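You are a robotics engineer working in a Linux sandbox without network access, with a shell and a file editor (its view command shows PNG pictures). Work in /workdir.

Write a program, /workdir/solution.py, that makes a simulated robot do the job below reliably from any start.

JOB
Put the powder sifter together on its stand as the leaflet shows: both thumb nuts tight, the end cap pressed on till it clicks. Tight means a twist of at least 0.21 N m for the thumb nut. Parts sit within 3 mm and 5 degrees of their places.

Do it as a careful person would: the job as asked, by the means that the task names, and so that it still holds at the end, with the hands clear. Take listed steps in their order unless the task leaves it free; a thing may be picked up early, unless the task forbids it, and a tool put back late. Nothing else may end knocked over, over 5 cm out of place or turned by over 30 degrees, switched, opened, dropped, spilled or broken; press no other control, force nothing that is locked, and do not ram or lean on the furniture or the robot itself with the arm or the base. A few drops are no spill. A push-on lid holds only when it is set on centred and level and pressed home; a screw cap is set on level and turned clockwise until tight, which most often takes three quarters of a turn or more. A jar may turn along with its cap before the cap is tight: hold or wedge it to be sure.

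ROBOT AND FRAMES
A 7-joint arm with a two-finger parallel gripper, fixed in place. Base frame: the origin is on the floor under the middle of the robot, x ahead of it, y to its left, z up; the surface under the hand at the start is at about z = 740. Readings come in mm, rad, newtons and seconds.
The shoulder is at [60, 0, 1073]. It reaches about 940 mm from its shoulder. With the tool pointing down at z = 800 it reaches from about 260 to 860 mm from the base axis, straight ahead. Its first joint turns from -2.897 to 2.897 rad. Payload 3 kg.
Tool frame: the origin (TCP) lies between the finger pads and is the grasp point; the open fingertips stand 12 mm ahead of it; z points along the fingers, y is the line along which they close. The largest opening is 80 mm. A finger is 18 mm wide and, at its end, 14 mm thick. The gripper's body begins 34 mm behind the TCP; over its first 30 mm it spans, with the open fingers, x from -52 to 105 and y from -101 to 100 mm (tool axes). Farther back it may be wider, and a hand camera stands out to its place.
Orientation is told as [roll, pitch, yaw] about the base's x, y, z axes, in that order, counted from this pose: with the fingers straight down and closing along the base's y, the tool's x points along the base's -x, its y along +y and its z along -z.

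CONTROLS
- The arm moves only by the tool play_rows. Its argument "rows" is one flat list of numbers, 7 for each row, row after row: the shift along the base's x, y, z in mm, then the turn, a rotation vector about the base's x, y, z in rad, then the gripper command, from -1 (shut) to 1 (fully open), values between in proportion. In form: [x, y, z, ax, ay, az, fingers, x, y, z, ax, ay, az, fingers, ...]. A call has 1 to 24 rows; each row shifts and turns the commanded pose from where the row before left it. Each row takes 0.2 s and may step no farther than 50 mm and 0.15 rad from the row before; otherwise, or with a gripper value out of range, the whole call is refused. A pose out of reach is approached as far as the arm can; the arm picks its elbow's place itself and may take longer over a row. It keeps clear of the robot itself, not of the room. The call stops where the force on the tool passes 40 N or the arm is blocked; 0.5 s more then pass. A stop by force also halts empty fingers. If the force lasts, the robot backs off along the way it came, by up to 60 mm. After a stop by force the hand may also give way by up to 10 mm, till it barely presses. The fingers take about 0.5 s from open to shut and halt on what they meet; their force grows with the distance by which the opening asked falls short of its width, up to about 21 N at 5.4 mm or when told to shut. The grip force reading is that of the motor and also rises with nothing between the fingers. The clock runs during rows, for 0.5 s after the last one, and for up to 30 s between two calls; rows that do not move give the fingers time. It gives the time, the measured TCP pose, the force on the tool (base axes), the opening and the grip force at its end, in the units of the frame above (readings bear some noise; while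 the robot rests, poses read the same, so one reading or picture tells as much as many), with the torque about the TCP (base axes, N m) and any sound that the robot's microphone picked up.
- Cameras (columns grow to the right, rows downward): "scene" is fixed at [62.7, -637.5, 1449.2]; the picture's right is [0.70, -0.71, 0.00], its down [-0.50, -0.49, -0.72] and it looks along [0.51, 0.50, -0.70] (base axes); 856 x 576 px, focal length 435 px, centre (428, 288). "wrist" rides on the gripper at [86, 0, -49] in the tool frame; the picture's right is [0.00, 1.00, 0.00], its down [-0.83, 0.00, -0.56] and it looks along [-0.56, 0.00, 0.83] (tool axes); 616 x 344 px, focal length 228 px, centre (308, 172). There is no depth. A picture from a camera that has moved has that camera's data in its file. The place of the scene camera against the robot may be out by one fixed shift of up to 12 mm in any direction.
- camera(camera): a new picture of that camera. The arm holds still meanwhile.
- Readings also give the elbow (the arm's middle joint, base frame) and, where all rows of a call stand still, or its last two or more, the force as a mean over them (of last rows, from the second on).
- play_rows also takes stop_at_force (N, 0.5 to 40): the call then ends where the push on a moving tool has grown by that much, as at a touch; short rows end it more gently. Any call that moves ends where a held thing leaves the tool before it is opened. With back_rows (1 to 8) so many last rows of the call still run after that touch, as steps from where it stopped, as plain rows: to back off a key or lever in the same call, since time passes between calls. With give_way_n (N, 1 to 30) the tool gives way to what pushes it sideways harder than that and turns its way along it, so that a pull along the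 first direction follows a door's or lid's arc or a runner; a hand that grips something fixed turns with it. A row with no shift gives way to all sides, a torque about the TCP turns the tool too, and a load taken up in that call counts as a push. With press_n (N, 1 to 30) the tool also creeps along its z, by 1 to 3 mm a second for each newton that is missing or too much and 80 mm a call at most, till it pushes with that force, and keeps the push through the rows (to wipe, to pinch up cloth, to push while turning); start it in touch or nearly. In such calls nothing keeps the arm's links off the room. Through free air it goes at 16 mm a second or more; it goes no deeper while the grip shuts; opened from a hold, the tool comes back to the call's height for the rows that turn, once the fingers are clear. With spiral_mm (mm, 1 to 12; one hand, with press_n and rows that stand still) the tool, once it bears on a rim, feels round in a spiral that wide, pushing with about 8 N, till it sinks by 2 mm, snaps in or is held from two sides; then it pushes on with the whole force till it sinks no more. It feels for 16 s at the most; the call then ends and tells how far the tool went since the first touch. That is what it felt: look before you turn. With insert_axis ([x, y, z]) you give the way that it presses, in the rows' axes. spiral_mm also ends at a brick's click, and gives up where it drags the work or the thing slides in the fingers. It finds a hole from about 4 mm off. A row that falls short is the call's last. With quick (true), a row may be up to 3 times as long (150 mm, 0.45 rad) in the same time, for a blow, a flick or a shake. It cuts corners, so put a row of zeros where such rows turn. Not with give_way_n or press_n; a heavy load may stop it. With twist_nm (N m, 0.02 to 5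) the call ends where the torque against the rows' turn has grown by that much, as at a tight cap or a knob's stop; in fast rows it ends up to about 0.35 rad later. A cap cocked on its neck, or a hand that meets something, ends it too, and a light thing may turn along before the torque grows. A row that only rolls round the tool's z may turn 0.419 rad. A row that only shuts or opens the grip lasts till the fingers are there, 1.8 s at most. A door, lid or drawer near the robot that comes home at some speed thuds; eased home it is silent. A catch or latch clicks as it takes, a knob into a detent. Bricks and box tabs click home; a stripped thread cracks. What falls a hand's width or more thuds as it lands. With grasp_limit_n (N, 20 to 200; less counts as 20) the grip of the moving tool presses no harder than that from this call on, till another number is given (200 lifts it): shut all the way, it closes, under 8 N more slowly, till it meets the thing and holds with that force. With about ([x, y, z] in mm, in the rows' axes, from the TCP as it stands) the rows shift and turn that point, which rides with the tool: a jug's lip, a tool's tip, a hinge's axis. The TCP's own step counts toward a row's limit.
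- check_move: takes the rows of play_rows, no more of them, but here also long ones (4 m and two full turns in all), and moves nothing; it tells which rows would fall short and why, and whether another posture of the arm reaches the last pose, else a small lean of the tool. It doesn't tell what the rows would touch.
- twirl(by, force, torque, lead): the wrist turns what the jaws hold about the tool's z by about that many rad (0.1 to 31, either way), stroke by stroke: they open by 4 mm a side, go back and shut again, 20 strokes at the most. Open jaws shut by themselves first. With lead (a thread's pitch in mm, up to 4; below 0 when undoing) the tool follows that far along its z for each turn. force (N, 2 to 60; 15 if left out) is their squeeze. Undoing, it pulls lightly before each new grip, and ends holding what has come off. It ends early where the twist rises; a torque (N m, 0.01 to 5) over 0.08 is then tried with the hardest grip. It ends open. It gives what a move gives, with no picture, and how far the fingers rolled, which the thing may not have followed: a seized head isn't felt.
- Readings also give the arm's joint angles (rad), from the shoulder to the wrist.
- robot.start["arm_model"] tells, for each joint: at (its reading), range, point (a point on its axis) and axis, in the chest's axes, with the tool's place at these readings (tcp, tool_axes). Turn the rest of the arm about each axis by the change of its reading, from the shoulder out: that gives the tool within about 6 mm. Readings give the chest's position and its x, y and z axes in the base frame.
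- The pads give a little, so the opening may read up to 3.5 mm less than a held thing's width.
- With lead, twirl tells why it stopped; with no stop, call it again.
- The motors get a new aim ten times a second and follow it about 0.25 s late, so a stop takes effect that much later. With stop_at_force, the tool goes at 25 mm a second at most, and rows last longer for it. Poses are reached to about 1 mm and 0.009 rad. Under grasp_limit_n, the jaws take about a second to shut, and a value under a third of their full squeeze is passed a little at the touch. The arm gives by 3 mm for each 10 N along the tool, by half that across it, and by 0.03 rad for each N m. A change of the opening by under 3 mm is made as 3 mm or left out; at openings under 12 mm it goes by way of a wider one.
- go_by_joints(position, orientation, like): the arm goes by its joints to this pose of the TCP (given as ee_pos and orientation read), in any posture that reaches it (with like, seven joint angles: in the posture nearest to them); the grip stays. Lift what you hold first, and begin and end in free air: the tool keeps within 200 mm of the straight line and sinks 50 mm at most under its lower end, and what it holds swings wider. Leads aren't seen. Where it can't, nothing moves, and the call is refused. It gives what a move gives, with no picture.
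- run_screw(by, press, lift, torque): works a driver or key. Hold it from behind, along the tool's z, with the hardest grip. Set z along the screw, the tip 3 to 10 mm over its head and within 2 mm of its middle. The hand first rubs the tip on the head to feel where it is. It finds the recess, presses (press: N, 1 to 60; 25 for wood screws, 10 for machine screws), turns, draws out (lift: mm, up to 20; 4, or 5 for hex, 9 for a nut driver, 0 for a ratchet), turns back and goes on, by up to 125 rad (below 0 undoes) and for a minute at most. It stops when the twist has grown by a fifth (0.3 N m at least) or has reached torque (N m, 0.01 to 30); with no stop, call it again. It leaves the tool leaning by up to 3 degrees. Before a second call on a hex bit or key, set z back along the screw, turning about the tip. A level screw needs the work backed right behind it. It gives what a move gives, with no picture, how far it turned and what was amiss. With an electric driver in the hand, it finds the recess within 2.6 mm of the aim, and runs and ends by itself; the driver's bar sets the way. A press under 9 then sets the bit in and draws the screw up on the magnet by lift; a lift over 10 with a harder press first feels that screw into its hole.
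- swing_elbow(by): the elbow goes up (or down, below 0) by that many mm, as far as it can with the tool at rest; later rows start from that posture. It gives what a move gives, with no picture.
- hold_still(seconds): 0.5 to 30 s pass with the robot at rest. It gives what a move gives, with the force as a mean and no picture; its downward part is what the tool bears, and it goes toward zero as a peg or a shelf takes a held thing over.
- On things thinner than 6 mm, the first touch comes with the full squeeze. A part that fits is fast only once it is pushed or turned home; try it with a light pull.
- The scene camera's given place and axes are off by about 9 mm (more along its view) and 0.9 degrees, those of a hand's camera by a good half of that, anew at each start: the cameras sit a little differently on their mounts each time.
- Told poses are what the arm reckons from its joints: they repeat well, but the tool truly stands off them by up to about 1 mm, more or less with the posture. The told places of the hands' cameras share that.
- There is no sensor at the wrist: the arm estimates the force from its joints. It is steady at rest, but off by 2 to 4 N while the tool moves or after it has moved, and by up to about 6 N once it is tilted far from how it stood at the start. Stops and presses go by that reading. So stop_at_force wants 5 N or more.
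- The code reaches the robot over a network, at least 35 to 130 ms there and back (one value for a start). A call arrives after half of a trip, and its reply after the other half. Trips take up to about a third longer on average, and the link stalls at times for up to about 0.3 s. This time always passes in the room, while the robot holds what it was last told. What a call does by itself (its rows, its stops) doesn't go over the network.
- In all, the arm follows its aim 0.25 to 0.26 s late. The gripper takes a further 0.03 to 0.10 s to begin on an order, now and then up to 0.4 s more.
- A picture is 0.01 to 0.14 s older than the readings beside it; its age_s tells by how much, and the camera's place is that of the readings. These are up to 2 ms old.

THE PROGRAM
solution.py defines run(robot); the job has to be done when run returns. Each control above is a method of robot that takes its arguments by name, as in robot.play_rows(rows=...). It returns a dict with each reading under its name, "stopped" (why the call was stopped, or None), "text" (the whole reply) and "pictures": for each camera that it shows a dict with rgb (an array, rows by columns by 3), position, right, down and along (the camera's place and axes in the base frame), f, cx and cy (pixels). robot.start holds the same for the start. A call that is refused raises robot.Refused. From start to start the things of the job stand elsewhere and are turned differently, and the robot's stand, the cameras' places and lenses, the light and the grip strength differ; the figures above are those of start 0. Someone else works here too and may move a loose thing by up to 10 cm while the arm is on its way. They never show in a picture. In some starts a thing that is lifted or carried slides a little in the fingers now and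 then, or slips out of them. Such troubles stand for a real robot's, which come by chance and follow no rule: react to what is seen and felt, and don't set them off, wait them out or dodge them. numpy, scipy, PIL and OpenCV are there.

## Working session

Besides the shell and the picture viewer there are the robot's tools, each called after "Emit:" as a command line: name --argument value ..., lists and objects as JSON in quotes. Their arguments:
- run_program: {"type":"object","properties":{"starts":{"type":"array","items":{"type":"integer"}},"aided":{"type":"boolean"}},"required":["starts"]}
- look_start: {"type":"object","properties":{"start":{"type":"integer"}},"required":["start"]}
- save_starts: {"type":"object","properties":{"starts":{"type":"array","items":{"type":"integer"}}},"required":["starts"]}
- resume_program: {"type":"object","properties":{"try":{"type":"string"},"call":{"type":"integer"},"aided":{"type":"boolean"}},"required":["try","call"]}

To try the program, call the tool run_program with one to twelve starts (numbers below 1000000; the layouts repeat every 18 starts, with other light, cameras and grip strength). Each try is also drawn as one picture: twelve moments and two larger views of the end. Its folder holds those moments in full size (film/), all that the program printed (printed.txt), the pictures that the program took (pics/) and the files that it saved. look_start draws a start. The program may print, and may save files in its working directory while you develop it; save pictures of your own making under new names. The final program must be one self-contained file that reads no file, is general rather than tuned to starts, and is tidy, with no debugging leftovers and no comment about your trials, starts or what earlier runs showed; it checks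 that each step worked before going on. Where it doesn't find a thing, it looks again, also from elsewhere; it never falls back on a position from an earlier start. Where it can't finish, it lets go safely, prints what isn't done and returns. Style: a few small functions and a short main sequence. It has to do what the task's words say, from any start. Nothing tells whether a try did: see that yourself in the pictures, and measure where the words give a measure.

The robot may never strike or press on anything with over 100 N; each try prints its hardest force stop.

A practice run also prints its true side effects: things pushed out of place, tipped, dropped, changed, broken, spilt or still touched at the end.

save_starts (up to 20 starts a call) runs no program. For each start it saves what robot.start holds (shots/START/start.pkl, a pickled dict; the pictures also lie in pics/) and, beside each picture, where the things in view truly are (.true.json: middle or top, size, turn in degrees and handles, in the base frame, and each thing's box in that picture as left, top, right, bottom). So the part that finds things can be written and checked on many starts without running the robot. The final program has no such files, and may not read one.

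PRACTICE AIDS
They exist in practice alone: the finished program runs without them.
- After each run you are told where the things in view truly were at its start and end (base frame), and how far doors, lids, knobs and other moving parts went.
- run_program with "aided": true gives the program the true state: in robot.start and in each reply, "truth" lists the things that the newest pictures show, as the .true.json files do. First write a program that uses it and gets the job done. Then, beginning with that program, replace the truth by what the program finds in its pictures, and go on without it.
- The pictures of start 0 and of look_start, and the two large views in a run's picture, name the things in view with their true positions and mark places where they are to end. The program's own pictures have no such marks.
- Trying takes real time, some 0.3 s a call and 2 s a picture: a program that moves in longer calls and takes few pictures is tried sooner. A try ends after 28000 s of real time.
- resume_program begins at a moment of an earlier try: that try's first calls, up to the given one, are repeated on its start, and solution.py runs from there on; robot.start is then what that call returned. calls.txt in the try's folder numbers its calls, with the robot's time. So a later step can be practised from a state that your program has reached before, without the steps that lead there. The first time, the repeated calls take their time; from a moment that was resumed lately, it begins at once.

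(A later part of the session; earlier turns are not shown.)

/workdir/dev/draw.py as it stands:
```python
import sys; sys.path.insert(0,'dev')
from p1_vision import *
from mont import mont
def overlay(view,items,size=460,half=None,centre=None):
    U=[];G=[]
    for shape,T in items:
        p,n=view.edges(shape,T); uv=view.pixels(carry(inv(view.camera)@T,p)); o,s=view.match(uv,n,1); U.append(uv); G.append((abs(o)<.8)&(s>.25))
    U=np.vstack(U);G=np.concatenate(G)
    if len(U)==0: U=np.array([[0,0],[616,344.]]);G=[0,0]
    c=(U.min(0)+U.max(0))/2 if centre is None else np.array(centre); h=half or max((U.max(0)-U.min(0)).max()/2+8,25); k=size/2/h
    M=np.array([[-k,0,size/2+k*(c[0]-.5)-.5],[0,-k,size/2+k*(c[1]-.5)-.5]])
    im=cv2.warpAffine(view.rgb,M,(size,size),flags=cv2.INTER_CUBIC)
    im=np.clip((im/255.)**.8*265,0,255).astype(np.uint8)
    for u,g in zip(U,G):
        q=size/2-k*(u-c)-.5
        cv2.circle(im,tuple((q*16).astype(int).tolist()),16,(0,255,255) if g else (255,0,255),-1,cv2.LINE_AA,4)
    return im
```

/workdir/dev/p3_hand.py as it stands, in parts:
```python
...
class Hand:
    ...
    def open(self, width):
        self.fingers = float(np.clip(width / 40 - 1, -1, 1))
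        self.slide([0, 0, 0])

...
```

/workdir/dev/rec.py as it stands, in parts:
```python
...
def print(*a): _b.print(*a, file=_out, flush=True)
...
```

```bash
cd /workdir && cat dev/p3_hand.py dev/p4_calib.py
```

```text
# ---------------------------------------------------------------- the hand
# The hand's frame sits at the TCP with z up the fingers, y along their closing line and the camera behind, at -x.

SHOULDER = np.array([60.0, 0.0, 1073.0])
CAMERA_AT = np.array([-86.0, 0.0, 49.0])
CAMERA_DIP = np.radians(56)


class Trouble(Exception):
    """Something did not work out."""


def bearing(at):
    return np.arctan2(at[1] - SHOULDER[1], at[0] - SHOULDER[0])


def twist_of(T):
    """The hand's yaw, counted from straight out, within the turn that the last joint can make."""
    return wrap(yaw_of(T) - bearing(T[:3, 3]) - np.pi / 4) + np.pi / 4


def stretch_of(T):
    """Distance from the shoulder to the wrist; the arm is straight at 719."""
    out = T[:3, 3] + 207 * T[:3, 2] - SHOULDER
    along = out @ T[:3, 2]
    return np.hypot(along, np.sqrt(out @ out - along ** 2) - 88)


def reachable(T):
    return -1.92 < twist_of(T) < 3.48 and 225 < stretch_of(T) < 708


def within_reach(T):
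    """The pose, drawn towards or away from the robot if it is too far or too near."""
    out = np.r_[np.cos(bearing(T[:3, 3])), np.sin(bearing(T[:3, 3])), 0]
    for _ in range(100):
        if 230 < stretch_of(T) < 705:
            break
        T = pose(out * 3 * np.sign(500 - stretch_of(T))) @ T
    return T


def raised(T, by):
    return pose(by * UP) @ T


def gaps(T, width, points):
    """How far the points stay from the fingertips, fingers, body, camera and neck of the hand, and from the wrist."""
    local = carry(inv(T), points)
    local[:, 1] = np.abs(local[:, 1])
    boxes = [((-10, width / 2, -12), (10, width / 2 + 15, 8)), ((-11, width / 2, 8), (11, width / 2 + 27, 34)),
             ((-26, -1, 34), (26, 102, 100)), ((-108, -1, 34), (53, 21, 100)), ((-48, -1, 100), (48, 100, 260))]
    found = []
    for low, high in boxes:
        out = np.maximum(low - local, local - high)
        found.append((norm(np.maximum(out, 0), axis=1) + np.minimum(out.max(1), 0)).min(initial=99))
    up = T[:3, 2]
    left = np.cross(SHOULDER - T[:3, 3], up)
    left /= norm(left)
    back = np.cross(up, left)
    offset = points - T[:3, 3] - 207 * up - 88 * back
    for way, first, last in ((left, -10, 85), (0.84 * back + 0.54 * up, 0, 200)):
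        offset -= np.outer(np.clip(offset @ way, first, last), way)
    return np.r_[found, norm(offset, axis=1).min(initial=149) - 50]


def awkwardness(T, width, points):
    """A cost for holding the hand at T: it grows near the points and near the ends of the arm's range."""
    if not reachable(T):
        return np.inf
    short = np.maximum((7, 10, 16, 16, 16, 20) - gaps(T, width, points), 0)
    return (short ** 2).sum() + 3 * (twist_of(T) - 0.5) ** 2 + max(stretch_of(T) - 690, 0)


def looking_at(target, yaw, distance, dip=CAMERA_DIP):
    """The hand pose from which the camera looks at target, dip below the horizon."""
    T = level(yaw=yaw) @ pose(turn=(0, dip - CAMERA_DIP, 0))
    sight = np.array([np.cos(dip) * np.cos(yaw), np.cos(dip) * np.sin(yaw), -np.sin(dip)])
    return pose(target - distance * sight - T[:3, :3] @ CAMERA_AT) @ T


def finger_shape(width):
    shape = Shape()
    for side in (-1, 1):
        for thick, half, z0, z1 in ((16, 10.5, -13.5, 12), (30, 12, 8, 40)):
            y0, y1 = sorted((side * (width / 2 - 0.5), side * (width / 2 + thick)))
            shape.box((-half, y0, z0), (half, y1, z1), edges=False)
    return shape


class Hand:
    """Moves the gripper and takes pictures with its camera."""

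    def __init__(self, robot):
        self.robot, self.reply = robot, robot.start
        self.fingers, self.sounds = 1.0, ""
        self.mount = inv(self.pose) @ View(robot.start["pictures"]["wrist"]).camera

    @property
    def pose(self):
        return pose(self.reply["ee_pos"], Rotation.from_euler("xyz", self.reply["orientation"]).as_rotvec())

    @property
    def width(self):
        return self.reply["gripper_width"]

    @property
    def force(self):
        return np.array(self.reply["ft_force"])

    def call(self, name, **options):
        self.reply = getattr(self.robot, name)(**options)
        self.sounds += str(self.reply.get("heard", ""))
        return self.reply

    def play(self, steps, **options):
        """Plays rows of (shift, turn); returns why they were stopped, if they were."""
        for first in range(0, len(steps), 24):
            rows = [float(v) for step in steps[first:first + 24] for v in (*step, self.fingers)]
            if self.call("play_rows", rows=rows, **options)["stopped"]:
                return self.reply["stopped"]
        return None

    def steps(self, goals, stride):
        """Rows along straight lines through the goals that turn the wrist the way it can go."""
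        def numbers(T):
            return np.r_[T[:3, 3], turn_of(level(yaw=-yaw_of(T)) @ T), twist_of(T)]

        way = [self.pose]
        for goal in goals:
            a, b = numbers(way[-1]), numbers(goal)
            swing = wrap(yaw_of(goal) - yaw_of(way[-1]) - (b[6] - a[6])) + b[6] - a[6]
            count = int(max(norm(b[:3] - a[:3]) / stride, (abs(swing) + norm(b[3:6] - a[3:6])) / 0.135)) + 1
            yaw = yaw_of(way[-1])
            for share in np.arange(1, count + 1) / count:
                c = a + share * (b - a)
                way.append(level(*c[:3], yaw + share * swing) @ pose(turn=c[3:6]))
        return [np.r_[b[:3, 3] - a[:3, 3], turn_of(b @ inv(a))] for a, b in zip(way, way[1:])]

    def move(self, *goals, stride=45.0, **options):
        return self.play(self.steps(goals, stride), **options)

    def settle(self, goal, tries=5):
        """Moves to goal, and again while that may bring the hand closer."""
        for attempt in range(tries):
            self.move(goal, stride=20)
            if (norm((self.pose - goal)[:2, 3]) < 0.42 + 0.08 * attempt
                    and norm(turn_of(inv(goal) @ self.pose)) < 0.007 + 0.001 * attempt):
                break

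    def slide(self, distances, **options):
        """Straight up (or down, below 0) in steps of these lengths."""
        return self.play([np.r_[0, 0, distance, 0, 0, 0] for distance in distances], **options)

    def raise_elbow(self):
        """Brings the arm back into the upright plane through its shoulder, where gaps() takes it to be."""
        if abs(wrap(self.reply["joint angles"][6] + twist_of(self.pose))) > 0.12:
            self.call("swing_elbow", by=100)
            note("  elbow", self.reply["joint angles"], wrap(self.reply["joint angles"][6] + twist_of(self.pose)), self.reply["stopped"])

    def open(self, width):
        self.fingers = float(np.clip(width / 40 - 1, -1, 1))
        self.slide([0, 0, 0])

    def look(self, screens=()):
        view = View(self.robot.camera(camera="wrist")["pictures"]["wrist"])
        view.hand, view.camera = self.pose, self.pose @ self.mount
        view.screens = [(finger_shape(self.width), view.hand), *screens]
        return view


# ---------------------------------------------------------------- calibration on the stand

def fit_free(view, shape, T, spread, reaches=(3, 2, 1.5, 1, 1)):
    """The pose near T (spread: 3 shifts, 3 turns) that fits the picture, and the share of the edges found."""
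    x, share, _ = refine(lambda x: [(view, shape, T @ pose(x[:3], x[3:]))], np.zeros(6), spread, reaches)
    return T @ pose(x[:3], x[3:]), share


def sight_stand(view, guess):
    """Where a camera that is not yet calibrated sees the stand, or None."""
    for _, T in candidates(view, STAND, guess[:3, 3], 70, 1):
        T = T @ level(yaw=np.pi * (T[:3, 0] @ guess[:3, 0] < 0))
        sight = (T[:3, 3] - view.camera[:3, 3]) / (view.camera[2, 3] - T[2, 3])
        for wide, deep, step in ((12, 20, 2.0), (3, 5, 0.8)):
            places = grid(span(wide, step), span(wide, step), span(deep, 2 * step), span(wide / 160, step / 120))
            places[:, :2] -= np.outer(places[:, 2], T[:2, :2].T @ sight[:2])
            poses = T @ levels(places)
            T = poses[likeness([view], STAND.shape, poses, 0.7 * step).argmax()]
        T, share = fit_free(view, STAND.shape, T, (5, 5, 5, 0.02, 0.02, 0.02))
        if share > 0.45:
            return T
    return None


def solve_mount(sightings, guess):
    """How the camera sits off its told place, and the stand's pose, from (view, pose seen) pairs.

    The unknowns are 6 numbers for the camera, 4 for the stand and 6 for the small error of each hand pose.
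    """
    marks = grid([-90, 90], [-40, 40], [10, 120])
    spread = np.r_[10, 10, 10, 0.015, 0.015, 0.015, 50, 50, 1.0, 0.2, np.tile(np.repeat([0.3, 0.0015], 3), len(sightings))]

    def seen(x):
        errors = x[10:].reshape(-1, 6)
        cameras = [view.hand @ pose(e[:3], e[3:]) @ inv(view.hand) @ view.camera @ pose(x[:3], x[3:6])
                   for (view, _), e in zip(sightings, errors)]
        return [(view, STAND.shape, view.camera @ inv(camera) @ guess @ level(*x[6:10]))
                for (view, _), camera in zip(sightings, cameras)]

    def misfit(x):
        apart = [carry(T, marks) - carry(sighted, marks) for (_, _, T), (_, sighted) in zip(seen(x), sightings)]
        return np.r_[np.ravel(apart), x / spread]

    x = least_squares(misfit, 0 * spread, x_scale=spread, loss="soft_l1").x
    x, share, _ = refine(seen, x, spread, (2, 1.5, 1, 1, 1), 0 * x)
    return pose(x[:3], x[3:6]), guess @ level(*x[6:10]), share


def find_stand(hand):
    """A rough pose of the stand, its x axis to the robot's right."""
    views = [View(picture) for picture in hand.robot.start["pictures"].values()]
    start = hand.pose[:3, 3]
    for swing in (0.0, -0.7, -1.4, 0.7, None):
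        found = [f for view in views for f in candidates(view, STAND, (0, 0, TABLE_Z), 900, 1)]
        score, T = max(found, key=lambda f: f[0], default=(0, None))
        if score > 0.5:
            return T @ level(yaw=np.pi * (np.sin(yaw_of(T) - bearing(T[:3, 3])) > 0))
        if swing is not None:
            yaw = bearing(start) + swing
            hand.move(level(SHOULDER[0] + 430 * np.cos(yaw), 430 * np.sin(yaw), 1080, yaw))
            views = [hand.look()]
    raise Trouble("the stand is not to be seen")


def calibrate(hand, guess):
    """Looks at the stand from several sides, corrects the camera's mount and returns the stand's pose and the views."""
    out, sightings = yaw_of(guess) + np.pi / 2, []
    sides_seen = [(0, 290, 38), (-1.1, 300, 56), (0.5, 290, 85), (1.3, 300, 56), (2.8, 300, 56),
                  (2.0, 330, 56), (0.7, 330, 45), (-0.5, 330, 70)]
    for swing, distance, dip in sides_seen:
        hand.move(within_reach(looking_at(guess[:3, 3] + 70 * UP, out + swing, distance, np.radians(dip))))
        view = hand.look()
        seen = sight_stand(view, guess)
        if seen is not None:
            sightings.append((view, seen))
        if len(sightings) >= 5:
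            error, stand, share = solve_mount(sightings, guess)
            note("mount", error[:3, 3], 1e3 * turn_of(error), stand[:3, 3], np.degrees(yaw_of(stand)), share)
            if share > 0.6:
                hand.mount = hand.mount @ error
                for view, _ in sightings:
                    view.camera = view.camera @ error
                return stand, [view for view, _ in sightings]
    raise Trouble("the hand camera could not be calibrated on the stand")
```

```bash
cd /workdir && cat dev/p5_job.py
```

```text
# ---------------------------------------------------------------- the leaflet's steps

def step(part, seat, entries, holds, on=None, x=0.0, proud=0.0):
    """One part's way from the table to its seat.

    seat, x: its place on the stand; entries: the heights above the seat at which it has to enter something;
    holds: where it can be gripped, best first; on: the part that it is centred on;
    proud: how far it stays above its seat till it is turned or pressed home.
    """
    return SimpleNamespace(part=part, seat=level(x, 0, seat), entries=entries, holds=holds, on=on, proud=proud)


def hold(at, width, ways=2, around=0.0):
    """A place for the TCP, what the opening reads there, and in how many ways the hand can be turned on it."""
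    return [(level(yaw=around) @ level(*at, 2 * np.pi * way / ways), width) for way in range(ways)]


TIGHT = 0.21  # N m

STEPS = [
    step(CUP, 12, (6,), [hold((0, 0, 50), 53.5, 1)]),
    step(CRADLE, 105, (87, 59.5), [hold((0, 41.8, 14), 10.5, around=a) for a in (0, 0.3, -0.3, 0.6, -0.6)]),
    step(HOPPER, 88, (13.5,), [hold((0, 42, 64), 3.5)], on=CRADLE),
    step(DISC, 120.5, (39.5,), [hold((0, 0, 30), 7.8, 1)]),
    step(PADDLE, 126, (32.5,), [hold((0, 0, 51.5), 9, 24)], on=DISC),
    step(BAR, 164.5, (32.5, 27.5, 24, 12), [hold((x, 0, 14), 23.8) for x in (0, 25, -25, 50, -50)]),
    step(NUT, 176.5, (15.5,), [hold((0, 0, 16), 27.8, 1)], x=-POST_X, proud=8),
    step(NUT, 176.5, (15.5,), [hold((0, 0, 16), 27.8, 1)], x=POST_X, proud=8),
    step(CRANK, 177, (20, 11.5), [hold((16, 0, 14), 21.8), hold((42, 0, 30), 15.5, 24)], on=BAR),
    step(CAP, 191, (7,), [hold((0, 0, 14), 17, 1)], on=CRANK, proud=1),
]


def turns(period):
    """The turns about z by multiples of period; by small steps if that is 0."""
    return [level(yaw=yaw) for yaw in np.arange(0, 2 * np.pi - 0.01, period or np.pi / 12)]


def grips(job):
    """The ways to hold the part, plainest first: the hand's pose in the part's frame, the openings and a cost."""
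    found = [SimpleNamespace(pose=turn @ raised(T, 8 * abs(lean)) @ pose(turn=(0, lean, 0)), width=width,
                             opening=min(width + 20, 76), cost=8 * rank + 150 * abs(lean))
             for rank, ways in enumerate(job.holds) for T, width in ways for turn in turns(job.part.period)
             for lean in np.radians(span(28, 7))]
    return sorted(found, key=lambda grip: grip.cost)


# ---------------------------------------------------------------- what lies where

# Where the camera looks when it searches the table: x and y from the stand, and the turn from straight on.
OUTLOOKS = [(-290, 20, 0), (0, 20, 0), (290, 20, 0), (330, 90, 2.0), (0, 110, 2.9), (-330, 90, -1.2),
            (-250, -110, 1.2), (0, -120, 0.4), (250, -110, -1.0)]


def thing(part, T):
    return SimpleNamespace(part=part, pose=T)


def footprint(item):
    return carry(item.pose, np.vstack([points for colour, points in item.part.patches if colour != "table"]))[:, :2]


def far_side(views, stand):
    """Points on whatever bounds the bare table behind the stand: the leaning leaflet, the tubs, the wall."""
    xs, ys = span(640, 10), np.arange(190, 620, 5)
    spots = carry(stand, grid(xs, ys, [0]))
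    bare = np.max([sample(v.colour("table"), v.pixels(carry(inv(v.camera), spots))) for v in views], axis=0)
    _, labels, stats, _ = cv2.connectedComponentsWithStats((bare > 0.7).reshape(len(xs), -1).astype(np.uint8), connectivity=4)
    covered = (stats[labels, cv2.CC_STAT_AREA] < 200) | (labels == 0) | (ys > 500)
    feet = ys[cv2.morphologyEx(covered.astype(np.uint8), cv2.MORPH_OPEN, np.ones((5, 21))).argmax(1)]
    return carry(stand, [(x, y + 0.55 * z, z) for x, y in zip(xs, feet) for z in range(0, 280, 10)])


def points_of(things):
    return np.vstack([carry(t.pose, t.part.cloud) for t in things])


class Bench:
    """What is known of the stand, the parts on it, the things around it and the load in the hand."""

    def __init__(self, hand):
        self.hand, self.loose, self.built, self.idle, self.load = hand, [], [], [], None
        self.stand, views = calibrate(hand, find_stand(hand))
        self.backdrop = far_side(views + self.survey(), self.stand)

    def holding(self):
        return self.load is not None and self.hand.width > self.load.width - 2

    def fixed(self):
        return [thing(STAND, self.stand), *self.built]

    def things(self, but=None):
        return [t for t in self.fixed() + self.idle + self.loose if t is not but]

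    def surroundings(self, at, things):
        """The points that a hand coming straight down to that place has to keep clear of."""
        table = disk(85, 130, self.stand[2, 3]) + (*at[:2], 0)
        points = np.vstack([self.backdrop, table] + [points_of(things) - drop * UP for drop in range(0, 200, 40)])
        return points[(norm(points[:, :2] - at[:2], axis=1) < 270) & (points[:, 2] > max(at[2] - 20, TABLE_Z - 5))]

    def vacant(self, new, but=None):
        """Whether no other known thing lies in that place."""
        return all(np.mean(norm(footprint(new)[:, None] - footprint(other), axis=2).min(1) < 12) < 0.25
                   for other in self.fixed() + self.loose if other is not but)

    def look(self):
        carried = [thing(self.load.part, self.hand.pose @ self.load.held)] if self.load else []
        return self.hand.look([(t.part.shape, t.pose) for t in self.fixed() + carried])

    def travel(self, goal):
        """To goal, over the top of everything."""
        start, points = self.hand.pose, points_of(self.things())
        a, b = start[:2, 3], goal[:2, 3]
        share = np.clip((points[:, :2] - a) @ (b - a) / max(norm(b - a) ** 2, 1), 0, 1)
        near = norm(points[:, :2] - a - np.outer(share, b - a), axis=1) < 160
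        below = max(-self.load.held[2, 3] + 5, 15) if self.load else 15
        height = max(points[near, 2].max(initial=TABLE_Z + 90) + 25 + below, goal[2, 3])
        way = [within_reach(raised(T, max(height - T[2, 3], 0))) for T in (start, goal)]
        stopped = self.hand.move(*way, goal, stride=40)
        if stopped:
            raise Trouble(f"the arm was stopped on its way ({stopped})")

    def survey(self):
        """Looks over the table, from as many sides as it takes to see all the parts that are not yet fitted."""
        wanted = [job.part for job in STEPS[len(self.built):]]
        views, found, out = [], [], yaw_of(self.stand) + np.pi / 2
        self.hand.fingers = 1.0
        for x, y, swing in OUTLOOKS:
            self.travel(within_reach(looking_at(carry(self.stand, (x, y, 0)), out + swing, 400, np.radians(72))))
            views.append(self.look())
            found += [(score, thing(part, T)) for part in {p.name: p for p in wanted}.values()
                      for score, T in search(views[-1], part, self.stand[:3, 3], 620) if score > 0.25]
            self.loose, sure = [], 0
            for score, new in sorted(found, key=lambda f: -f[0]):
                if sum(t.part is new.part for t in self.loose) < sum(p is new.part for p in wanted) and self.vacant(new):
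                    new.score = score
                    self.loose.append(new)
                    sure += score > 0.5
            if len(views) >= 3 and sure == len(wanted):
                break
        note("survey", len(views), *[f"{t.part.name.split()[-1]}{t.pose[:2, 3].round()}{t.score:.2f}" for t in self.loose])
        return views

    def spot(self, view, item):
        """Finds the item in the picture, where it was or where someone may have put it; tells whether it is there."""
        around = np.r_[item.pose[:2, 3], self.stand[2, 3]]
        found = [(score - norm((T - item.pose)[:2, 3]) / 1000, T) for score, T in search(view, item.part, around, 130)
                 if self.vacant(thing(item.part, T), but=item)]
        score, T = max(found, key=lambda f: f[0], default=(0, None))
        if score > 0.33:
            turned = wrap(yaw_of(T) - yaw_of(item.pose), item.part.period) if item.part.period else 0.0
            item.pose = level(*T[:3, 3], yaw_of(item.pose) + turned)
        return score > 0.33


# ---------------------------------------------------------------- picking up

def easiest(poses, width, points):
    """The least awkward of these hand poses, with its cost."""
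    return min(((T, awkwardness(T, width, points)) for T in poses), key=lambda option: option[1])


def choose_grip(bench, job, item, things, seat=None):
    """The grip that is least awkward among those things, and at the seat if one is given; and its cost."""
    here = bench.surroundings(item.pose[:3, 3], things)
    there = None if seat is None else bench.surroundings(seat[:3, 3], things)
    best, lowest = None, np.inf
    for grip in grips(job):
        if grip.cost >= lowest:
            break
        cost = grip.cost + awkwardness(item.pose @ grip.pose, grip.opening, here)
        if cost < lowest and seat is not None:
            cost += easiest([seat @ turn @ grip.pose for turn in turns(job.part.period)], grip.width + 10, there)[1]
        if cost < lowest:
            best, lowest = grip, cost
    return best, lowest


def approach(bench, job, item, seat):
    """Brings the open fingers just over the item and returns the grip to take."""
    hand, part = bench.hand, job.part
    for _ in range(4):
        planned = item.pose
        grip, cost = choose_grip(bench, job, item, bench.things(but=item), seat)
        if cost > 500:
            raise Trouble(f"the hand cannot get at the {part.name}")
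        note("  grip", cost, grip.pose[:3, 3], "gaps", gaps(item.pose @ grip.pose, grip.opening, bench.surroundings(item.pose[:3, 3], bench.things(but=item))), "twist", twist_of(item.pose @ grip.pose), "lean", np.degrees(lean_of(grip.pose)), "stretch", stretch_of(item.pose @ grip.pose))
        hand.fingers = grip.opening / 40 - 1
        over = part.height - grip.pose[2, 3] + 12 + 10 * lean_of(grip.pose)
        bench.travel(within_reach(raised(planned @ grip.pose, over + 75)))
        hand.raise_elbow()
        far = bench.look()
        if not bench.spot(far, item):
            break
        for other in bench.loose:
            if other is not item and norm((other.pose - item.pose)[:2, 3]) < 200:
                was = other.pose
                bench.spot(far, other)
                if norm((other.pose - was)[:2, 3]) > 8: note("  NEIGHBOUR MOVED", other.part.name, (other.pose - was)[:2, 3])
        if norm(carry(item.pose, part.cloud) - carry(planned, part.cloud), axis=1).max() > 8:
            note("  MOVED", item.pose[:3, 3] - planned[:3, 3])
            continue
        hand.move(within_reach(raised(item.pose @ grip.pose, over + 10)), stride=25)
        near = bench.look()
        T = fit_level([far, near], part, item.pose, reach=3, rise=0.7)[0]
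        share = fit_level([near], part, T, reach=2)[1]
        note("  approach", T[:3, 3] - planned[:3, 3], T[:3, 3], share)
        if share > 0.4:
            item.pose = T
            return grip
    raise Trouble(f"the {part.name} is not where it was seen")


def check_load(bench):
    """Takes a picture and finds how the load lies in the fingers now; returns the picture."""
    hand, load = bench.hand, bench.load
    if not bench.holding():
        note("  EMPTY", hand.width, hand.pose[:3, 3], hand.reply["stopped"])
        raise Trouble(f"the {load.part.name} is not in the fingers")
    view = bench.look()

    def moved(x):
        return pose(x[:3] + x[6] * view.hand[2, :3], x[3:6]) @ load.taken

    def fit(x, sink, tip):
        spread = (0.25, 0.6, 0.15, 0.003, tip, 0.01, sink)
        x, share, _ = refine(lambda x: [(view, load.part.shape, view.hand @ moved(x))], x, spread, prior=np.zeros(7))
        return moved(x), share

    load.held, share = fit(np.zeros(7), 0.01, 0.002)
    slides = grid([0], [0], [0], [0], span(0.4, 0.02), [0], span(14, 0.5))
    likely = likeness([view], load.part.shape, view.hand @ np.array([moved(x) for x in slides]), 1.5)
    slid, better = fit(slides[(likely - 0.1 * np.abs(slides[:, 4])).argmax()], 5, 0.006)
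    note("  held", *[v for T in (load.held, slid) for v in ((T @ inv(load.taken))[:3, 3], np.degrees(turn_of(T @ inv(load.taken))))], share, better, hand.width, "SLID" if better > share + 0.1 else "")
    if better > share + 0.1:
        load.held = load.taken = slid
    return view


def pick(bench, job, item, seat=None):
    """Takes the item off the table, in a grip that suits the seat."""
    hand, part = bench.hand, job.part
    grip = approach(bench, job, item, seat)
    goal = item.pose @ grip.pose
    hand.settle(raised(goal, hand.pose[2, 3] - goal[2, 3]), tries=3)
    if hand.slide([(goal[2, 3] - hand.pose[2, 3]) / 8] * 8, stop_at_force=10):
        raise Trouble(f"the fingers met something over the {part.name}")
    hand.open(0)
    held = pose((0, (inv(goal) @ hand.pose)[1, 3], 0)) @ inv(hand.pose) @ item.pose
    bench.load = SimpleNamespace(part=part, width=grip.width, taken=held, held=held, home=item.pose)
    bench.loose = [t for t in bench.loose if t is not item]
    if part is PADDLE and not bench.idle:
        bench.idle.append(thing(BLOCK, item.pose))
    hand.slide([5, 10, 10, 10])
    check_load(bench)


# ---------------------------------------------------------------- seating

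# Offsets that are tried in turn when a part does not go in.
NUDGES = [(0, 0), (0, 0), (1, 0), (-1, 0), (0, 1), (0, -1), (1.4, 1.4), (-1.4, -1.4), (1.4, -1.4), (-1.4, 1.4)]


def sight_stand_shift(bench, view):
    """The shift by which the picture shows the stand, and all on it, off its known place."""
    def shifted(x):
        return bench.stand @ level(*x) @ inv(bench.stand)

    x, share, _ = refine(lambda x: [(view, t.part.shape, shifted(x) @ t.pose) for t in bench.fixed()],
                         np.zeros(4), (1, 1, 0.3, 0.003))
    note("  drift", x[:3], np.degrees(x[3]), share)
    return shifted(x)


def sight_seat_shift(bench, job, view):
    """The same for the seat of a part, which follows the part that it is centred on."""
    shift = sight_stand_shift(bench, view)
    for base in (t for t in bench.built if t.part is job.on):
        x, share, _ = refine(lambda x: [(view, base.part.shape, level(*x) @ shift @ base.pose)], np.zeros(2), (0.5, 0.5))
        off = (level(*x) @ shift @ base.pose - shift @ bench.stand @ job.seat)[:2, 3]
        note("  base", x, share, bench.stand[:2, :2].T @ off)
        shift = level(*off) @ shift
    return shift


def lower(hand, height, entries):
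    """Lets the hand down by a little more than height, slowly past the entries, till it meets something."""
    steps = []
    while height > -3:
        steps.append(-1.0 if any(-2.5 < height - entry < 3 for entry in entries) else -2.5)
        height += steps[-1]
    return hand.slide(steps, stop_at_force=6)


def put(bench, places, entries, proud=0.0, sight=lambda view: np.eye(4)):
    """Carries the load to the handiest of these poses, lets it down and lets go; returns the pose."""
    hand, load = bench.hand, bench.load
    points = bench.surroundings(places[0][:3, 3], bench.things())
    goal, cost = easiest([T @ inv(load.held) for T in places], load.width + 10, points)
    note("  seating", cost, gaps(goal, load.width + 10, points), twist_of(goal))
    if cost > 500:
        raise Trouble(f"the {load.part.name} cannot be put in place in this grip")
    planned, height, hint = goal @ load.held, entries[0], np.zeros(3)
    bench.travel(raised(goal, height + 16))
    hand.raise_elbow()
    for nudge in NUDGES:
        place = sight(check_load(bench)) @ planned
        hand.settle(place @ pose(hint + (*nudge, height + 4)) @ inv(load.held))
        before = inv(place) @ hand.pose @ load.held
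        stopped = lower(hand, before[2, 3], (*entries, proud))
        note("  lowered", before[:3, 3], (inv(place) @ hand.pose @ load.held)[:3, 3], hand.force, (stopped or "no stop")[:50])
        check_load(bench)
        off = inv(place) @ hand.pose @ load.held
        if off[2, 3] < proud + 2.5 and norm(off[:2, 3]) < 3 and lean_of(off) < 0.06:
            hand.open(load.width + 10)
            bench.load = None
            return place
        note("  BLOCKED", off[:3, 3], np.degrees(lean_of(off)))
        guided = (off - before)[:3, 3] * (1, 1, 0)
        if norm(guided) > 0.7:
            hint = np.clip(off[:3, 3] * (1, 1, 0) + 0.5 * guided, -2.5, 2.5)
        height = min(off[2, 3] + load.part.radius * lean_of(off), entries[0] + 3)
        hand.slide([2, 3, 3])
    raise Trouble(f"the {load.part.name} does not go into its place")


def tighten(hand, job, seat):
    """Runs the nut down its stud, then turns it on with the hardest grip till the twist is well over the mark."""
    hand.open(42)
    hand.settle(level(*seat[:2, 3], seat[2, 3] + job.proud + job.part.height + 2, yaw_of(hand.pose)))
    note("  over", hand.pose[:3, 3] - seat[:3, 3])
    for _ in range(4):
        reply = hand.call("twirl", by=31, torque=TIGHT, lead=1.25)
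        note("  twirl", reply["fingers rolled"], reply["strokes"], reply["stopped"], hand.pose[:3, 3] - seat[:3, 3], reply["orientation"])
        if reply["stopped"]:
            break
    for _ in range(3):
        hand.settle(level(*seat[:2, 3], seat[2, 3] + job.part.height + 1, bearing(seat[:3, 3]) + 1.2))
        hand.open(0)
        twists, widths = [hand.reply["wrist_torque"][2]], []
        while len(twists) < 15 and max(twists) - twists[0] < 2.4 * TIGHT:
            hand.play([np.r_[0, 0, 0, 0, 0, -0.06]])
            twists.append(hand.reply["wrist_torque"][2])
            widths.append(hand.width)
        note("  twists", twists, widths, hand.reply["grip_force"])
        hand.open(42)
        rest = (twists[0] + hand.reply["wrist_torque"][2]) / 2
        note("  rest", hand.reply["wrist_torque"][2], max(twists) - rest)
        if max(twists) - rest > 1.4 * TIGHT:
            return
    raise Trouble("a thumb nut does not get tight")


def press(hand, job, seat):
    """Presses the cap home with the shut fingertips, harder and harder till it has clicked."""
    hand.slide([5, 10, 10])
    hand.open(0)
    hand.settle(level(*seat[:2, 3], seat[2, 3] + job.proud + job.part.height + 18, yaw_of(hand.pose)))
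    note("  touch", hand.sounds, hand.slide([-1.5] * 10, stop_at_force=6), hand.pose[:3, 3] - seat[:3, 3], hand.force)
    for force in (14, 20, 25, 30):
        hand.slide([0] * 4, press_n=force)
        note("  press", force, hand.pose[:3, 3] - seat[:3, 3], hand.force, hand.sounds)
        if "snap" in hand.sounds or "click" in hand.sounds:
            break
    else:
        raise Trouble("the end cap does not click")
    hand.slide([3, 5])
    hand.open(60)


def confirm(bench, job, seat):
    """Draws the hand back and checks in a picture, from another side if need be, that the part sits in its place."""
    hand = bench.hand
    hand.slide([5, 10, 15])
    for swing in (None, 1.2, 0.0):
        if swing is not None:
            bench.travel(within_reach(looking_at(seat[:3, 3], bearing(seat[:3, 3]) + swing, 220)))
        view = bench.look()
        shift = sight_stand_shift(bench, view)
        T, share = fit_level([view], job.part, seat, reach=3, rise=0.7)
        off = inv(shift @ bench.stand @ job.seat) @ T
        turned = wrap(yaw_of(off), job.part.period) if job.part.period else 0.0
        note("  rests", off[:3, 3], np.degrees(turned), share)
        if share > 0.4 and norm(off[:3, 3]) < 3 and abs(turned) < np.radians(4):
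            bench.built.append(thing(job.part, inv(shift) @ T))
            return
    raise Trouble(f"the {job.part.name} does not sit in its place")


# ---------------------------------------------------------------- the job

def set_down(bench, places):
    """Stands the load on the table, or the paddle on its peg, at the handiest of these poses."""
    part = bench.load.part
    bench.loose.append(thing(part, put(bench, places, (16,))))
    bench.hand.slide([5, 10, 20])


def clear_spot(bench):
    """Poses at the roomiest of some handy spots beside the stand."""
    spots = carry(bench.stand, grid(np.r_[-400:-199:25, 200:401:25], span(100, 25), [0]))
    spots = spots[np.abs(norm((spots - SHOULDER)[:, :2], axis=1) - 550) < 130]
    room = norm(spots[:, None, :2] - points_of(bench.things())[::3, :2], axis=2).min(1)
    return [pose(spots[room.argmax()]) @ turn for turn in turns(0)]


def make_room(bench):
    """Moves parts to a clear spot while that is easy, if they would be hard to fit from where they lie."""
    for index, job in list(enumerate(STEPS))[len(bench.built):]:
        earlier = STEPS[len(bench.built):index]
        for item in [t for t in bench.loose if t.part is job.part and t.part is not PADDLE]:
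            others = [t for t in bench.loose if t is not item and all(t.part is not e.part for e in earlier)]
            then = bench.fixed() + bench.idle + others + [thing(e.part, bench.stand @ e.seat) for e in earlier]
            cost = choose_grip(bench, job, item, then, bench.stand @ job.seat)[1]
            if cost > 170 and choose_grip(bench, job, item, bench.things(but=item))[1] < min(cost - 80, 170 if earlier else 500):
                note("MAKE ROOM", job.part.name, cost)
                pick(bench, job, item)
                set_down(bench, clear_spot(bench))


def let_go(bench):
    """Puts the load back where it came from, or else down where the hand is, and lifts the open hand clear."""
    hand = bench.hand
    if bench.holding():
        hand.slide([5, 10, 20])
        try:
            set_down(bench, [bench.load.home])
        except Trouble:
            if bench.holding():
                lower(hand, (hand.pose @ bench.load.held)[2, 3] - bench.stand[2, 3], ())
    bench.load = None
    hand.open(hand.width + 10)
    hand.slide([10, 20, 30])


def seat_part(bench, job):
    """Brings a part to its seat, and tries again after a fresh look round if something goes amiss."""
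    seat = bench.stand @ job.seat
    for attempts_left in range(5, -1, -1):
        try:
            if attempts_left < 5 or not bench.built:
                make_room(bench)
            item = next((t for t in bench.loose if t.part is job.part), None)
            if item is None:
                raise Trouble(f"the {job.part.name} is not to be seen")
            pick(bench, job, item, seat)
            bench.hand.sounds = ""
            return put(bench, [seat @ turn for turn in turns(job.part.period)], job.entries, job.proud,
                       lambda view: sight_seat_shift(bench, job, view))
        except Trouble as trouble:
            note("TROUBLE", trouble)
            if not attempts_left:
                raise
            let_go(bench)
            bench.survey()


def run(robot):
    bench = None
    try:
        bench = Bench(Hand(robot))
        for job in STEPS:
            note(job.part.name)
            seat = seat_part(bench, job)
            if job.part is NUT:
                tighten(bench.hand, job, seat)
            if job.part is CAP:
                press(bench.hand, job, seat)
            confirm(bench, job, seat)
        bench.hand.slide([30, 30, 30])
        print("The sifter is put together.")
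    except (Trouble, robot.Refused) as trouble:
        left = [job.part.name for job in STEPS[len(bench.built) if bench else 0:]]
        print(f"Stopped: {trouble}. Not done: {', '.join(left)}.")
        if bench:
            let_go(bench)
```

```bash
cd /workdir && cat dev/rec.py dev/x_quick.py dev/load.py dev/held.py dev/sum.sh; ls runs | tail -40; ls start0 start0/pics
```

```text
# ---- dev recorder
import pickle as _pk, traceback as _tb, builtins as _b
REPLAY = None
_out = open('log.txt', 'w')
def print(*a): _b.print(*a, file=_out, flush=True)
_recs = []
def note(*a):
    def f(v):
        if isinstance(v, (float, np.floating)): return f'{v:.2f}'
        if isinstance(v, (np.ndarray, list)): return '[' + ' '.join(f'{x:.1f}' if isinstance(v, np.ndarray) else f'{x:g}' for x in v) + ']'
        return str(v)
    print(f'{len(_recs[0].log) - 1:3d}' if _recs else '', *map(f, a))
class _Rec:
    def __init__(s, robot):
        s._r = robot; s.Refused = robot.Refused
        s.old = _pk.load(open('/workdir/runs/' + REPLAY[0] + '/rec.pkl', 'rb'))[:REPLAY[1] + 1] if REPLAY else []
        s.start = s.old[0][2] if REPLAY else robot.start; s.log = [('start', {}, s.start)]
    def __getattr__(s, name):
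        def f(**kw):
            if len(s.log) < len(s.old):
                assert s.old[len(s.log)][0] == name, (len(s.log), name)
                r = s.old[len(s.log)][2]
            else: r = getattr(s._r, name)(**kw)
            s.log.append((name, kw, r)); return r
        return f
_check_load = check_load
def check_load(bench):
    view = _check_load(bench); r = _recs[0].log[-1][2]; part = bench.load.part
    c = carry(view.hand @ bench.load.held, [(21 if part is CRANK else 0, 0, part.height / 2)])[0]
    ts = [t for t in r.get('truth') or [] if t['name'] == part.name]
    if ts:
        t = min(ts, key=lambda t: norm(t['centre'] - c)); note("    true-est (hand)", view.hand[:3, :3].T @ (t['centre'] - c), 'tilt', t.get('tilt'), 'est', np.degrees(lean_of(view.hand @ bench.load.held)))
    return view
_run = run
def run(robot):
    rec = _Rec(robot); _recs.append(rec)
    try: _run(rec)
    except Exception: print(_tb.format_exc())
    finally: _pk.dump(rec.log, open('rec.pkl', 'wb'))


def tighten(hand, job, seat): hand.open(42)
_confirm = confirm
def confirm(bench, job, seat):
    if job.part is NUT:
        bench.hand.slide([5, 10, 15]); bench.built.append(thing(NUT, raised(seat, 8)))
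    else: _confirm(bench, job, seat)
_seat_part = seat_part
_let_go = let_go
def let_go(bench):
    lost = bench.load.part.name if bench.load and not bench.holding() else None
    _let_go(bench)
    if lost:
        r = bench.hand.robot.camera(camera="scene")
        note("LOST", lost, str([t for t in r.get('truth') or [] if t['name'] == lost]))
import sys,pickle,json,glob,time; sys.path.insert(0,'/workdir/dev')
exec(''.join(open(f).read() for f in sorted(glob.glob('/workdir/dev/p[0-9]_*.py'))))
from draw import overlay,mont
np.set_printoptions(linewidth=200,suppress=True)
def views(run):
    L=pickle.load(open(run+'/rec.pkl','rb')); V=[]; last=L[0][2]
    for i,(n,kw,r) in enumerate(L):
        if 'ee_pos' in r: last=r
        if n=='camera' and kw['camera']=='wrist':
            v=View(r['pictures']['wrist']); v.hand=pose(last['ee_pos'],Rotation.from_euler('xyz',last['orientation']).as_rotvec()); v.width=last['gripper_width']
            v.told=v.camera; v.screens=[(finger_shape(v.width),v.hand)]; v.call=i; v.truth=r.get('truth'); V.append(v)
    return L,V
KINDS={k.name:k for k in (CUP,CRADLE,HOPPER,DISC,PADDLE,BAR,NUT,CRANK,CAP)}
def note(*a):
    def f(v):
        if isinstance(v, (float, np.floating)): return f'{v:.2f}'
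        if isinstance(v, (np.ndarray, list)): return '[' + ' '.join(f'{x:.1f}' if isinstance(v, np.ndarray) else f'{x:g}' for x in v) + ']'
        return str(v)
    print(*map(f,a))
def hand_of(r): return pose(r['ee_pos'],Rotation.from_euler('xyz',r['orientation']).as_rotvec())
class Lazy:
    def __init__(s,L,mount): s.L,s.mount=L,mount
    def __iter__(s): return (i for i,(n,kw,r) in enumerate(s.L) if n=='camera')
    def __getitem__(s,i):
        last=next(r for n,kw,r in s.L[i::-1] if 'ee_pos' in r); r=s.L[i][2]
        v=View(r['pictures']['wrist']); v.hand=hand_of(last); v.width=last['gripper_width']; v.camera=v.hand@s.mount
        v.screens=[(finger_shape(v.width),v.hand)]; v.call=i; v.truth=r.get('truth'); return v
def calibrated(run):
    import re
    L=pickle.load(open(run+'/rec.pkl','rb'))
    line=[l for l in open(run+'/log.txt') if ' mount ' in l][-1]
    g=[np.array(x.split(),float) for x in re.findall(r'\[(.*?)\]',line)]
    yaw=float(line.split(']')[-1].split()[0])
    mount=inv(hand_of(L[0][2]))@View(L[0][2]['pictures']['wrist']).camera@pose(g[0],g[1]*1e-3)
    return L,Lazy(L,mount),level(*g[2],np.radians(yaw))
def fitdims(make,p0,sp,views,poses,psp,iters=(2,1.5,1,1,1,1,1)):
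    p=np.array(p0,float); sp=np.array(sp,float); poses=[T.copy() for T in poses]; X=np.zeros((len(views),6))
    for reach in iters:
        n=len(p)+6*len(views); H=np.eye(n); g=np.r_[(p0-p)/sp,(-X/np.array(psp)).ravel()]; sh=[]
        S=make(p); Sn=[make(p+d) for d in np.diag(sp*1e-3)]
        for i,v in enumerate(views):
            T=poses[i]@pose(X[i,:3],X[i,3:]); loc=inv(v.camera)@T; eye=inv(loc)[:3,3]
            allp,_=S.outline(eye); pts,nr=v.edges(S,T)
            idx=[np.argmin(norm(allp-q,axis=1)) for q in pts]
            uv=v.pixels(carry(loc,pts)); o,s=v.match(uv,nr,reach); w=2*s/(1+(o/(.6*reach))**2)**2
            J=np.zeros((n,len(pts)))
            for k,s2 in enumerate(Sn):
                q=s2.outline(eye)[0]
                if len(q)==len(allp): J[k]=((v.pixels(carry(loc,q[idx]))-uv)*nr).sum(1)*1e3
            for k in range(6):
                x=X[i].copy(); x[k]+=psp[i][k]*1e-3
                J[len(p)+6*i+k]=((v.pixels(carry(inv(v.camera)@poses[i]@pose(x[:3],x[3:]),pts))-uv)*nr).sum(1)*1e3
            H+=(J*w)@J.T; g+=J@(w*o); sh.append(np.mean((abs(o)<.8)&(s>.25)))
        d=np.linalg.solve(H,g); p+=sp*d[:len(p)]; X+=np.array(psp)*d[len(p):].reshape(-1,6)
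    print(p.round(2),(sp*np.sqrt(np.diag(inv(H)))[:len(p)]).round(2),np.round(sh,2))
    return p,[T@pose(x[:3],x[3:]) for T,x in zip(poses,X)]
exec(open('/workdir/dev/load.py').read())
def carries(run):
    """[(part, taken, [calls])] from the log"""
    L,D,stand=calibrated(run); out=[]; lines=open(run+'/log.txt').read().split('\n')
    for k,l in enumerate(lines):
        t=l[4:].strip()
        if t.startswith('approach'):
            c=int(l[:3]); at=np.array(l.split('[')[2].split(']')[0].split(),float)
            calls=[]
            for m in lines[k+1:]:
                u=m[4:].strip()
                if u.startswith(('approach','grip','TROUBLE')): break
                if u.startswith('held'): calls.append(int(m[:3]))
            if not calls: continue
            v=D[c]; ts=[x for x in v.truth if x['name'] in KINDS]
            x=min(ts,key=lambda x:norm(np.array(x['centre'][:2])-at[:2])-(21 if x['name']=='sifter crank' else 0)); part=KINDS[x['name']]
            T=fit_level([v],part,level(*at,np.radians(x['yaw'])),reach=2)[0]; T[:3,3]=at
            shut=hand_of(L[calls[0]-2][2]); out.append((part,inv(shut)@T,calls))
    return L,D,stand,out
def true_off(v,part,held):
    c=carry(v.hand@held,[(21 if part is CRANK else 0,0,part.height/2)])[0]
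    ts=[t for t in v.truth if t['name']==part.name]
    if not ts: return np.zeros(3),-1
    t=min(ts,key=lambda t:norm(t['centre']-c)); return v.hand[:3,:3].T@(t['centre']-c),t['tilt']
#!/bin/bash
cd /workdir
for d in "$@"; do echo "== $d $(grep -c BLOCKED $d/log.txt) blocked; $(tail -1 $d/log.txt | cut -c1-120)"; awk '/^ *[0-9]+ (catch cup|hopper cradle|sifter hopper|sieve disc|sifter paddle|bridge bar|thumb nut|sifter crank|end cap)$/{p=$NF} /BLOCK|TROUBLE|MOVED|ROOM|EMPTY|LOST|Error|RIGHT/{print p,$0} /SLID/{if ($(NF-2)-$(NF-3)>0.3) print p,$0}' $d/log.txt | sed 's/  */ /g' | cut -c1-${W:-170} | head -${N:-8}; done
008_start17
009_start17
010_start17
011_start17
012_start37
012_start39
012_start40
012_start41
012_start42
012_start43
012_start46
012_start47
012_start48
012_start49
012_start51
012_start52
013_start53
013_start54
014_start55
014_start56
014_start57
014_start58
014_start59
014_start60
015_start61
015_start62
015_start63
015_start64
015_start65
015_start66
015_start67
015_start68
015_start69
015_start70
015_start71
015_start72
start0:
pics

start0/pics:
000_scene.json
000_scene.png
000_wrist.json
000_wrist.png
```

View /workdir/start0/pics/000_scene.png

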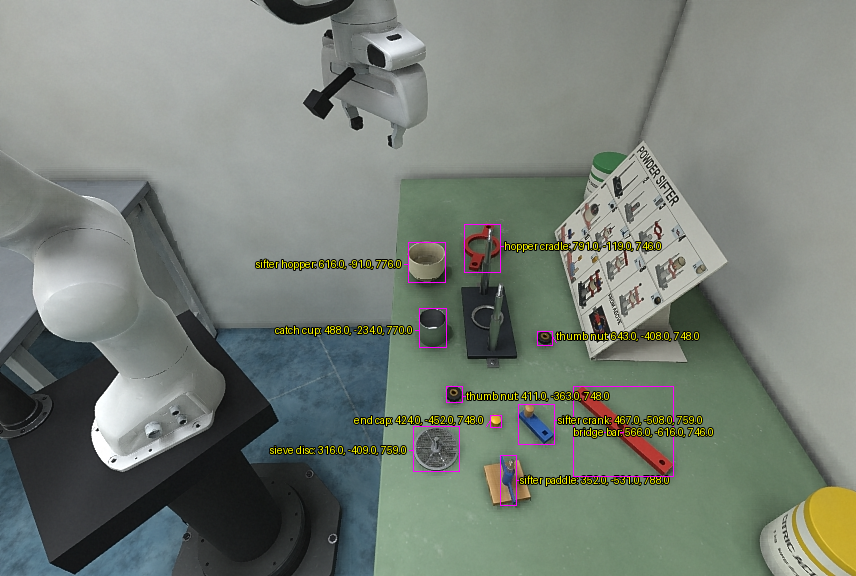

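```bash
cd /workdir && W=330 N=14 dev/sum.sh runs/014_* runs/015_* | grep -v "^$" | cut -c1-330 | grep -E "==|EMPTY|LOST|TROUBLE"; python3 -c "
import json;print(json.dumps(json.load(open('shots/0/pics/000_scene.true.json')))[:1500])" 2>/dev/null || ls shots | head
```

```text
== runs/014_start55 10 blocked; The sifter is put together.
bar 200 TROUBLE the bridge bar does not go into its place
== runs/014_start56 1 blocked; The sifter is put together.
nut 199 TROUBLE the fingers met something over the thumb nut
== runs/014_start57 8 blocked; The sifter is put together.
== runs/014_start58 0 blocked; The sifter is put together.
== runs/014_start59 50 blocked; 716     true-est (hand) [-10.0 1.0 -0.8] tilt 0 est 0.24
cup 40 TROUBLE the arm was stopped on its way (stopped in row 12: the held thing left the tool; the commanded pose is now the measured one)
== runs/014_start60 0 blocked; The sifter is put together.
== runs/015_start61 0 blocked; The sifter is put together.
== runs/015_start62 10 blocked; The sifter is put together.
cradle 127 TROUBLE the hopper cradle does not go into its place
== runs/015_start63 0 blocked; The sifter is put together.
== runs/015_start64 2 blocked; The sifter is put together.
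== runs/015_start65 0 blocked; The sifter is put together.
== runs/015_start66 0 blocked; 
hopper 77 TROUBLE the arm was stopped on its way (stopped in row 12: the held thing left the tool; the commanded pose is now the measured one)
hopper note("LOST", lost, [t for t in r.get('truth') or [] if t['name'] == lost])
== runs/015_start67 1 blocked; 
crank 211 TROUBLE the arm was stopped on its way (stopped in row 4: the held thing left the tool; the commanded pose is now the measured one)
crank note("LOST", lost, [t for t in r.get('truth') or [] if t['name'] == lost])
== runs/015_start68 1 blocked; The sifter is put together.
cradle 45 TROUBLE the hopper cradle is not where it was seen
== runs/015_start69 0 blocked; The sifter is put together.
== runs/015_start70 0 blocked; 
bar 141 TROUBLE the arm was stopped on its way (stopped in row 6: the held thing left the tool; the commanded pose is now the measured one)
bar note("LOST", lost, [t for t in r.get('truth') or [] if t['name'] == lost])
== runs/015_start71 3 blocked; The sifter is put together.
== runs/015_start72 0 blocked; 
cradle 57 TROUBLE the arm was stopped on its way (stopped in row 6: the held thing left the tool; the commanded pose is now the measured one)
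cradle note("LOST", lost, [t for t in r.get('truth') or [] if t['name'] == lost])
{"time_s": 0.0, "things": [{"name": "catch cup", "centre": [488.0, -234.0, 770.0], "size": [55.0, 55.0, 60.0], "yaw": 143.0, "tilt": 0, "foot_top_z": [740.0, 800.0], "box": [419, 308, 446, 347]}, {"name": "hopper cradle", "centre": [791.0, -119.0, 746.0], "size": [186.0, 94.0, 12.0], "yaw": 26.0, "tilt": 0, "foot_top_z": [740.0, 752.0], "box": [464, 224, 500, 272]}, {"name": "sifter hopper", "centre": [616.0, -91.0, 776.0], "size": [86.0, 86.0, 72.0], "yaw": -55.0, "tilt": 0, "foot_top_z": [740.0, 812.0], "box": [408, 242, 445, 282]}, {"name": "sieve disc", "centre": [316.0, -409.0, 759.0], "size": [78.0, 78.0, 38.0], "yaw": -107.0, "tilt": 0, "foot_top_z": [740.0, 778.0], "box": [413, 426, 459, 471]}, {"name": "sifter paddle", "centre": [352.0, -531.0, 788.0], "size": [74.0, 16.0, 72.0], "yaw": -126.0, "tilt": 0, "foot_top_z": [752.0, 824.0], "box": [500, 455, 516, 505]}, {"name": "bridge bar", "centre": [566.0, -616.0, 746.0], "size": [186.0, 24.0, 12.0], "yaw": 81.0, "tilt": 0, "foot_top_z": [740.0, 752.0], "box": [573, 386, 673, 476]}, {"name": "sifter crank", "centre": [467.0, -508.0, 759.0], "size": [64.0, 22.0, 39.0], "yaw": 80.0, "tilt": 0, "foot_top_z": [740.0, 779.0], "box": [518, 404, 554, 444]}, {"name": "thumb nut", "centre": [411.0, -363.0, 748.0], "size": [29.0, 29.0, 16.0], "yaw": -26.0, "tilt": 0, "foot_top_z": [740.0, 756.0], "box": [446, 386, 462, 402]}, {"name": "thumb nut", "centre": [643.0, -408.0, 748.0], "size": [29.0, 29.0, 16.0], "yaw": -103.0, "tilt
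```

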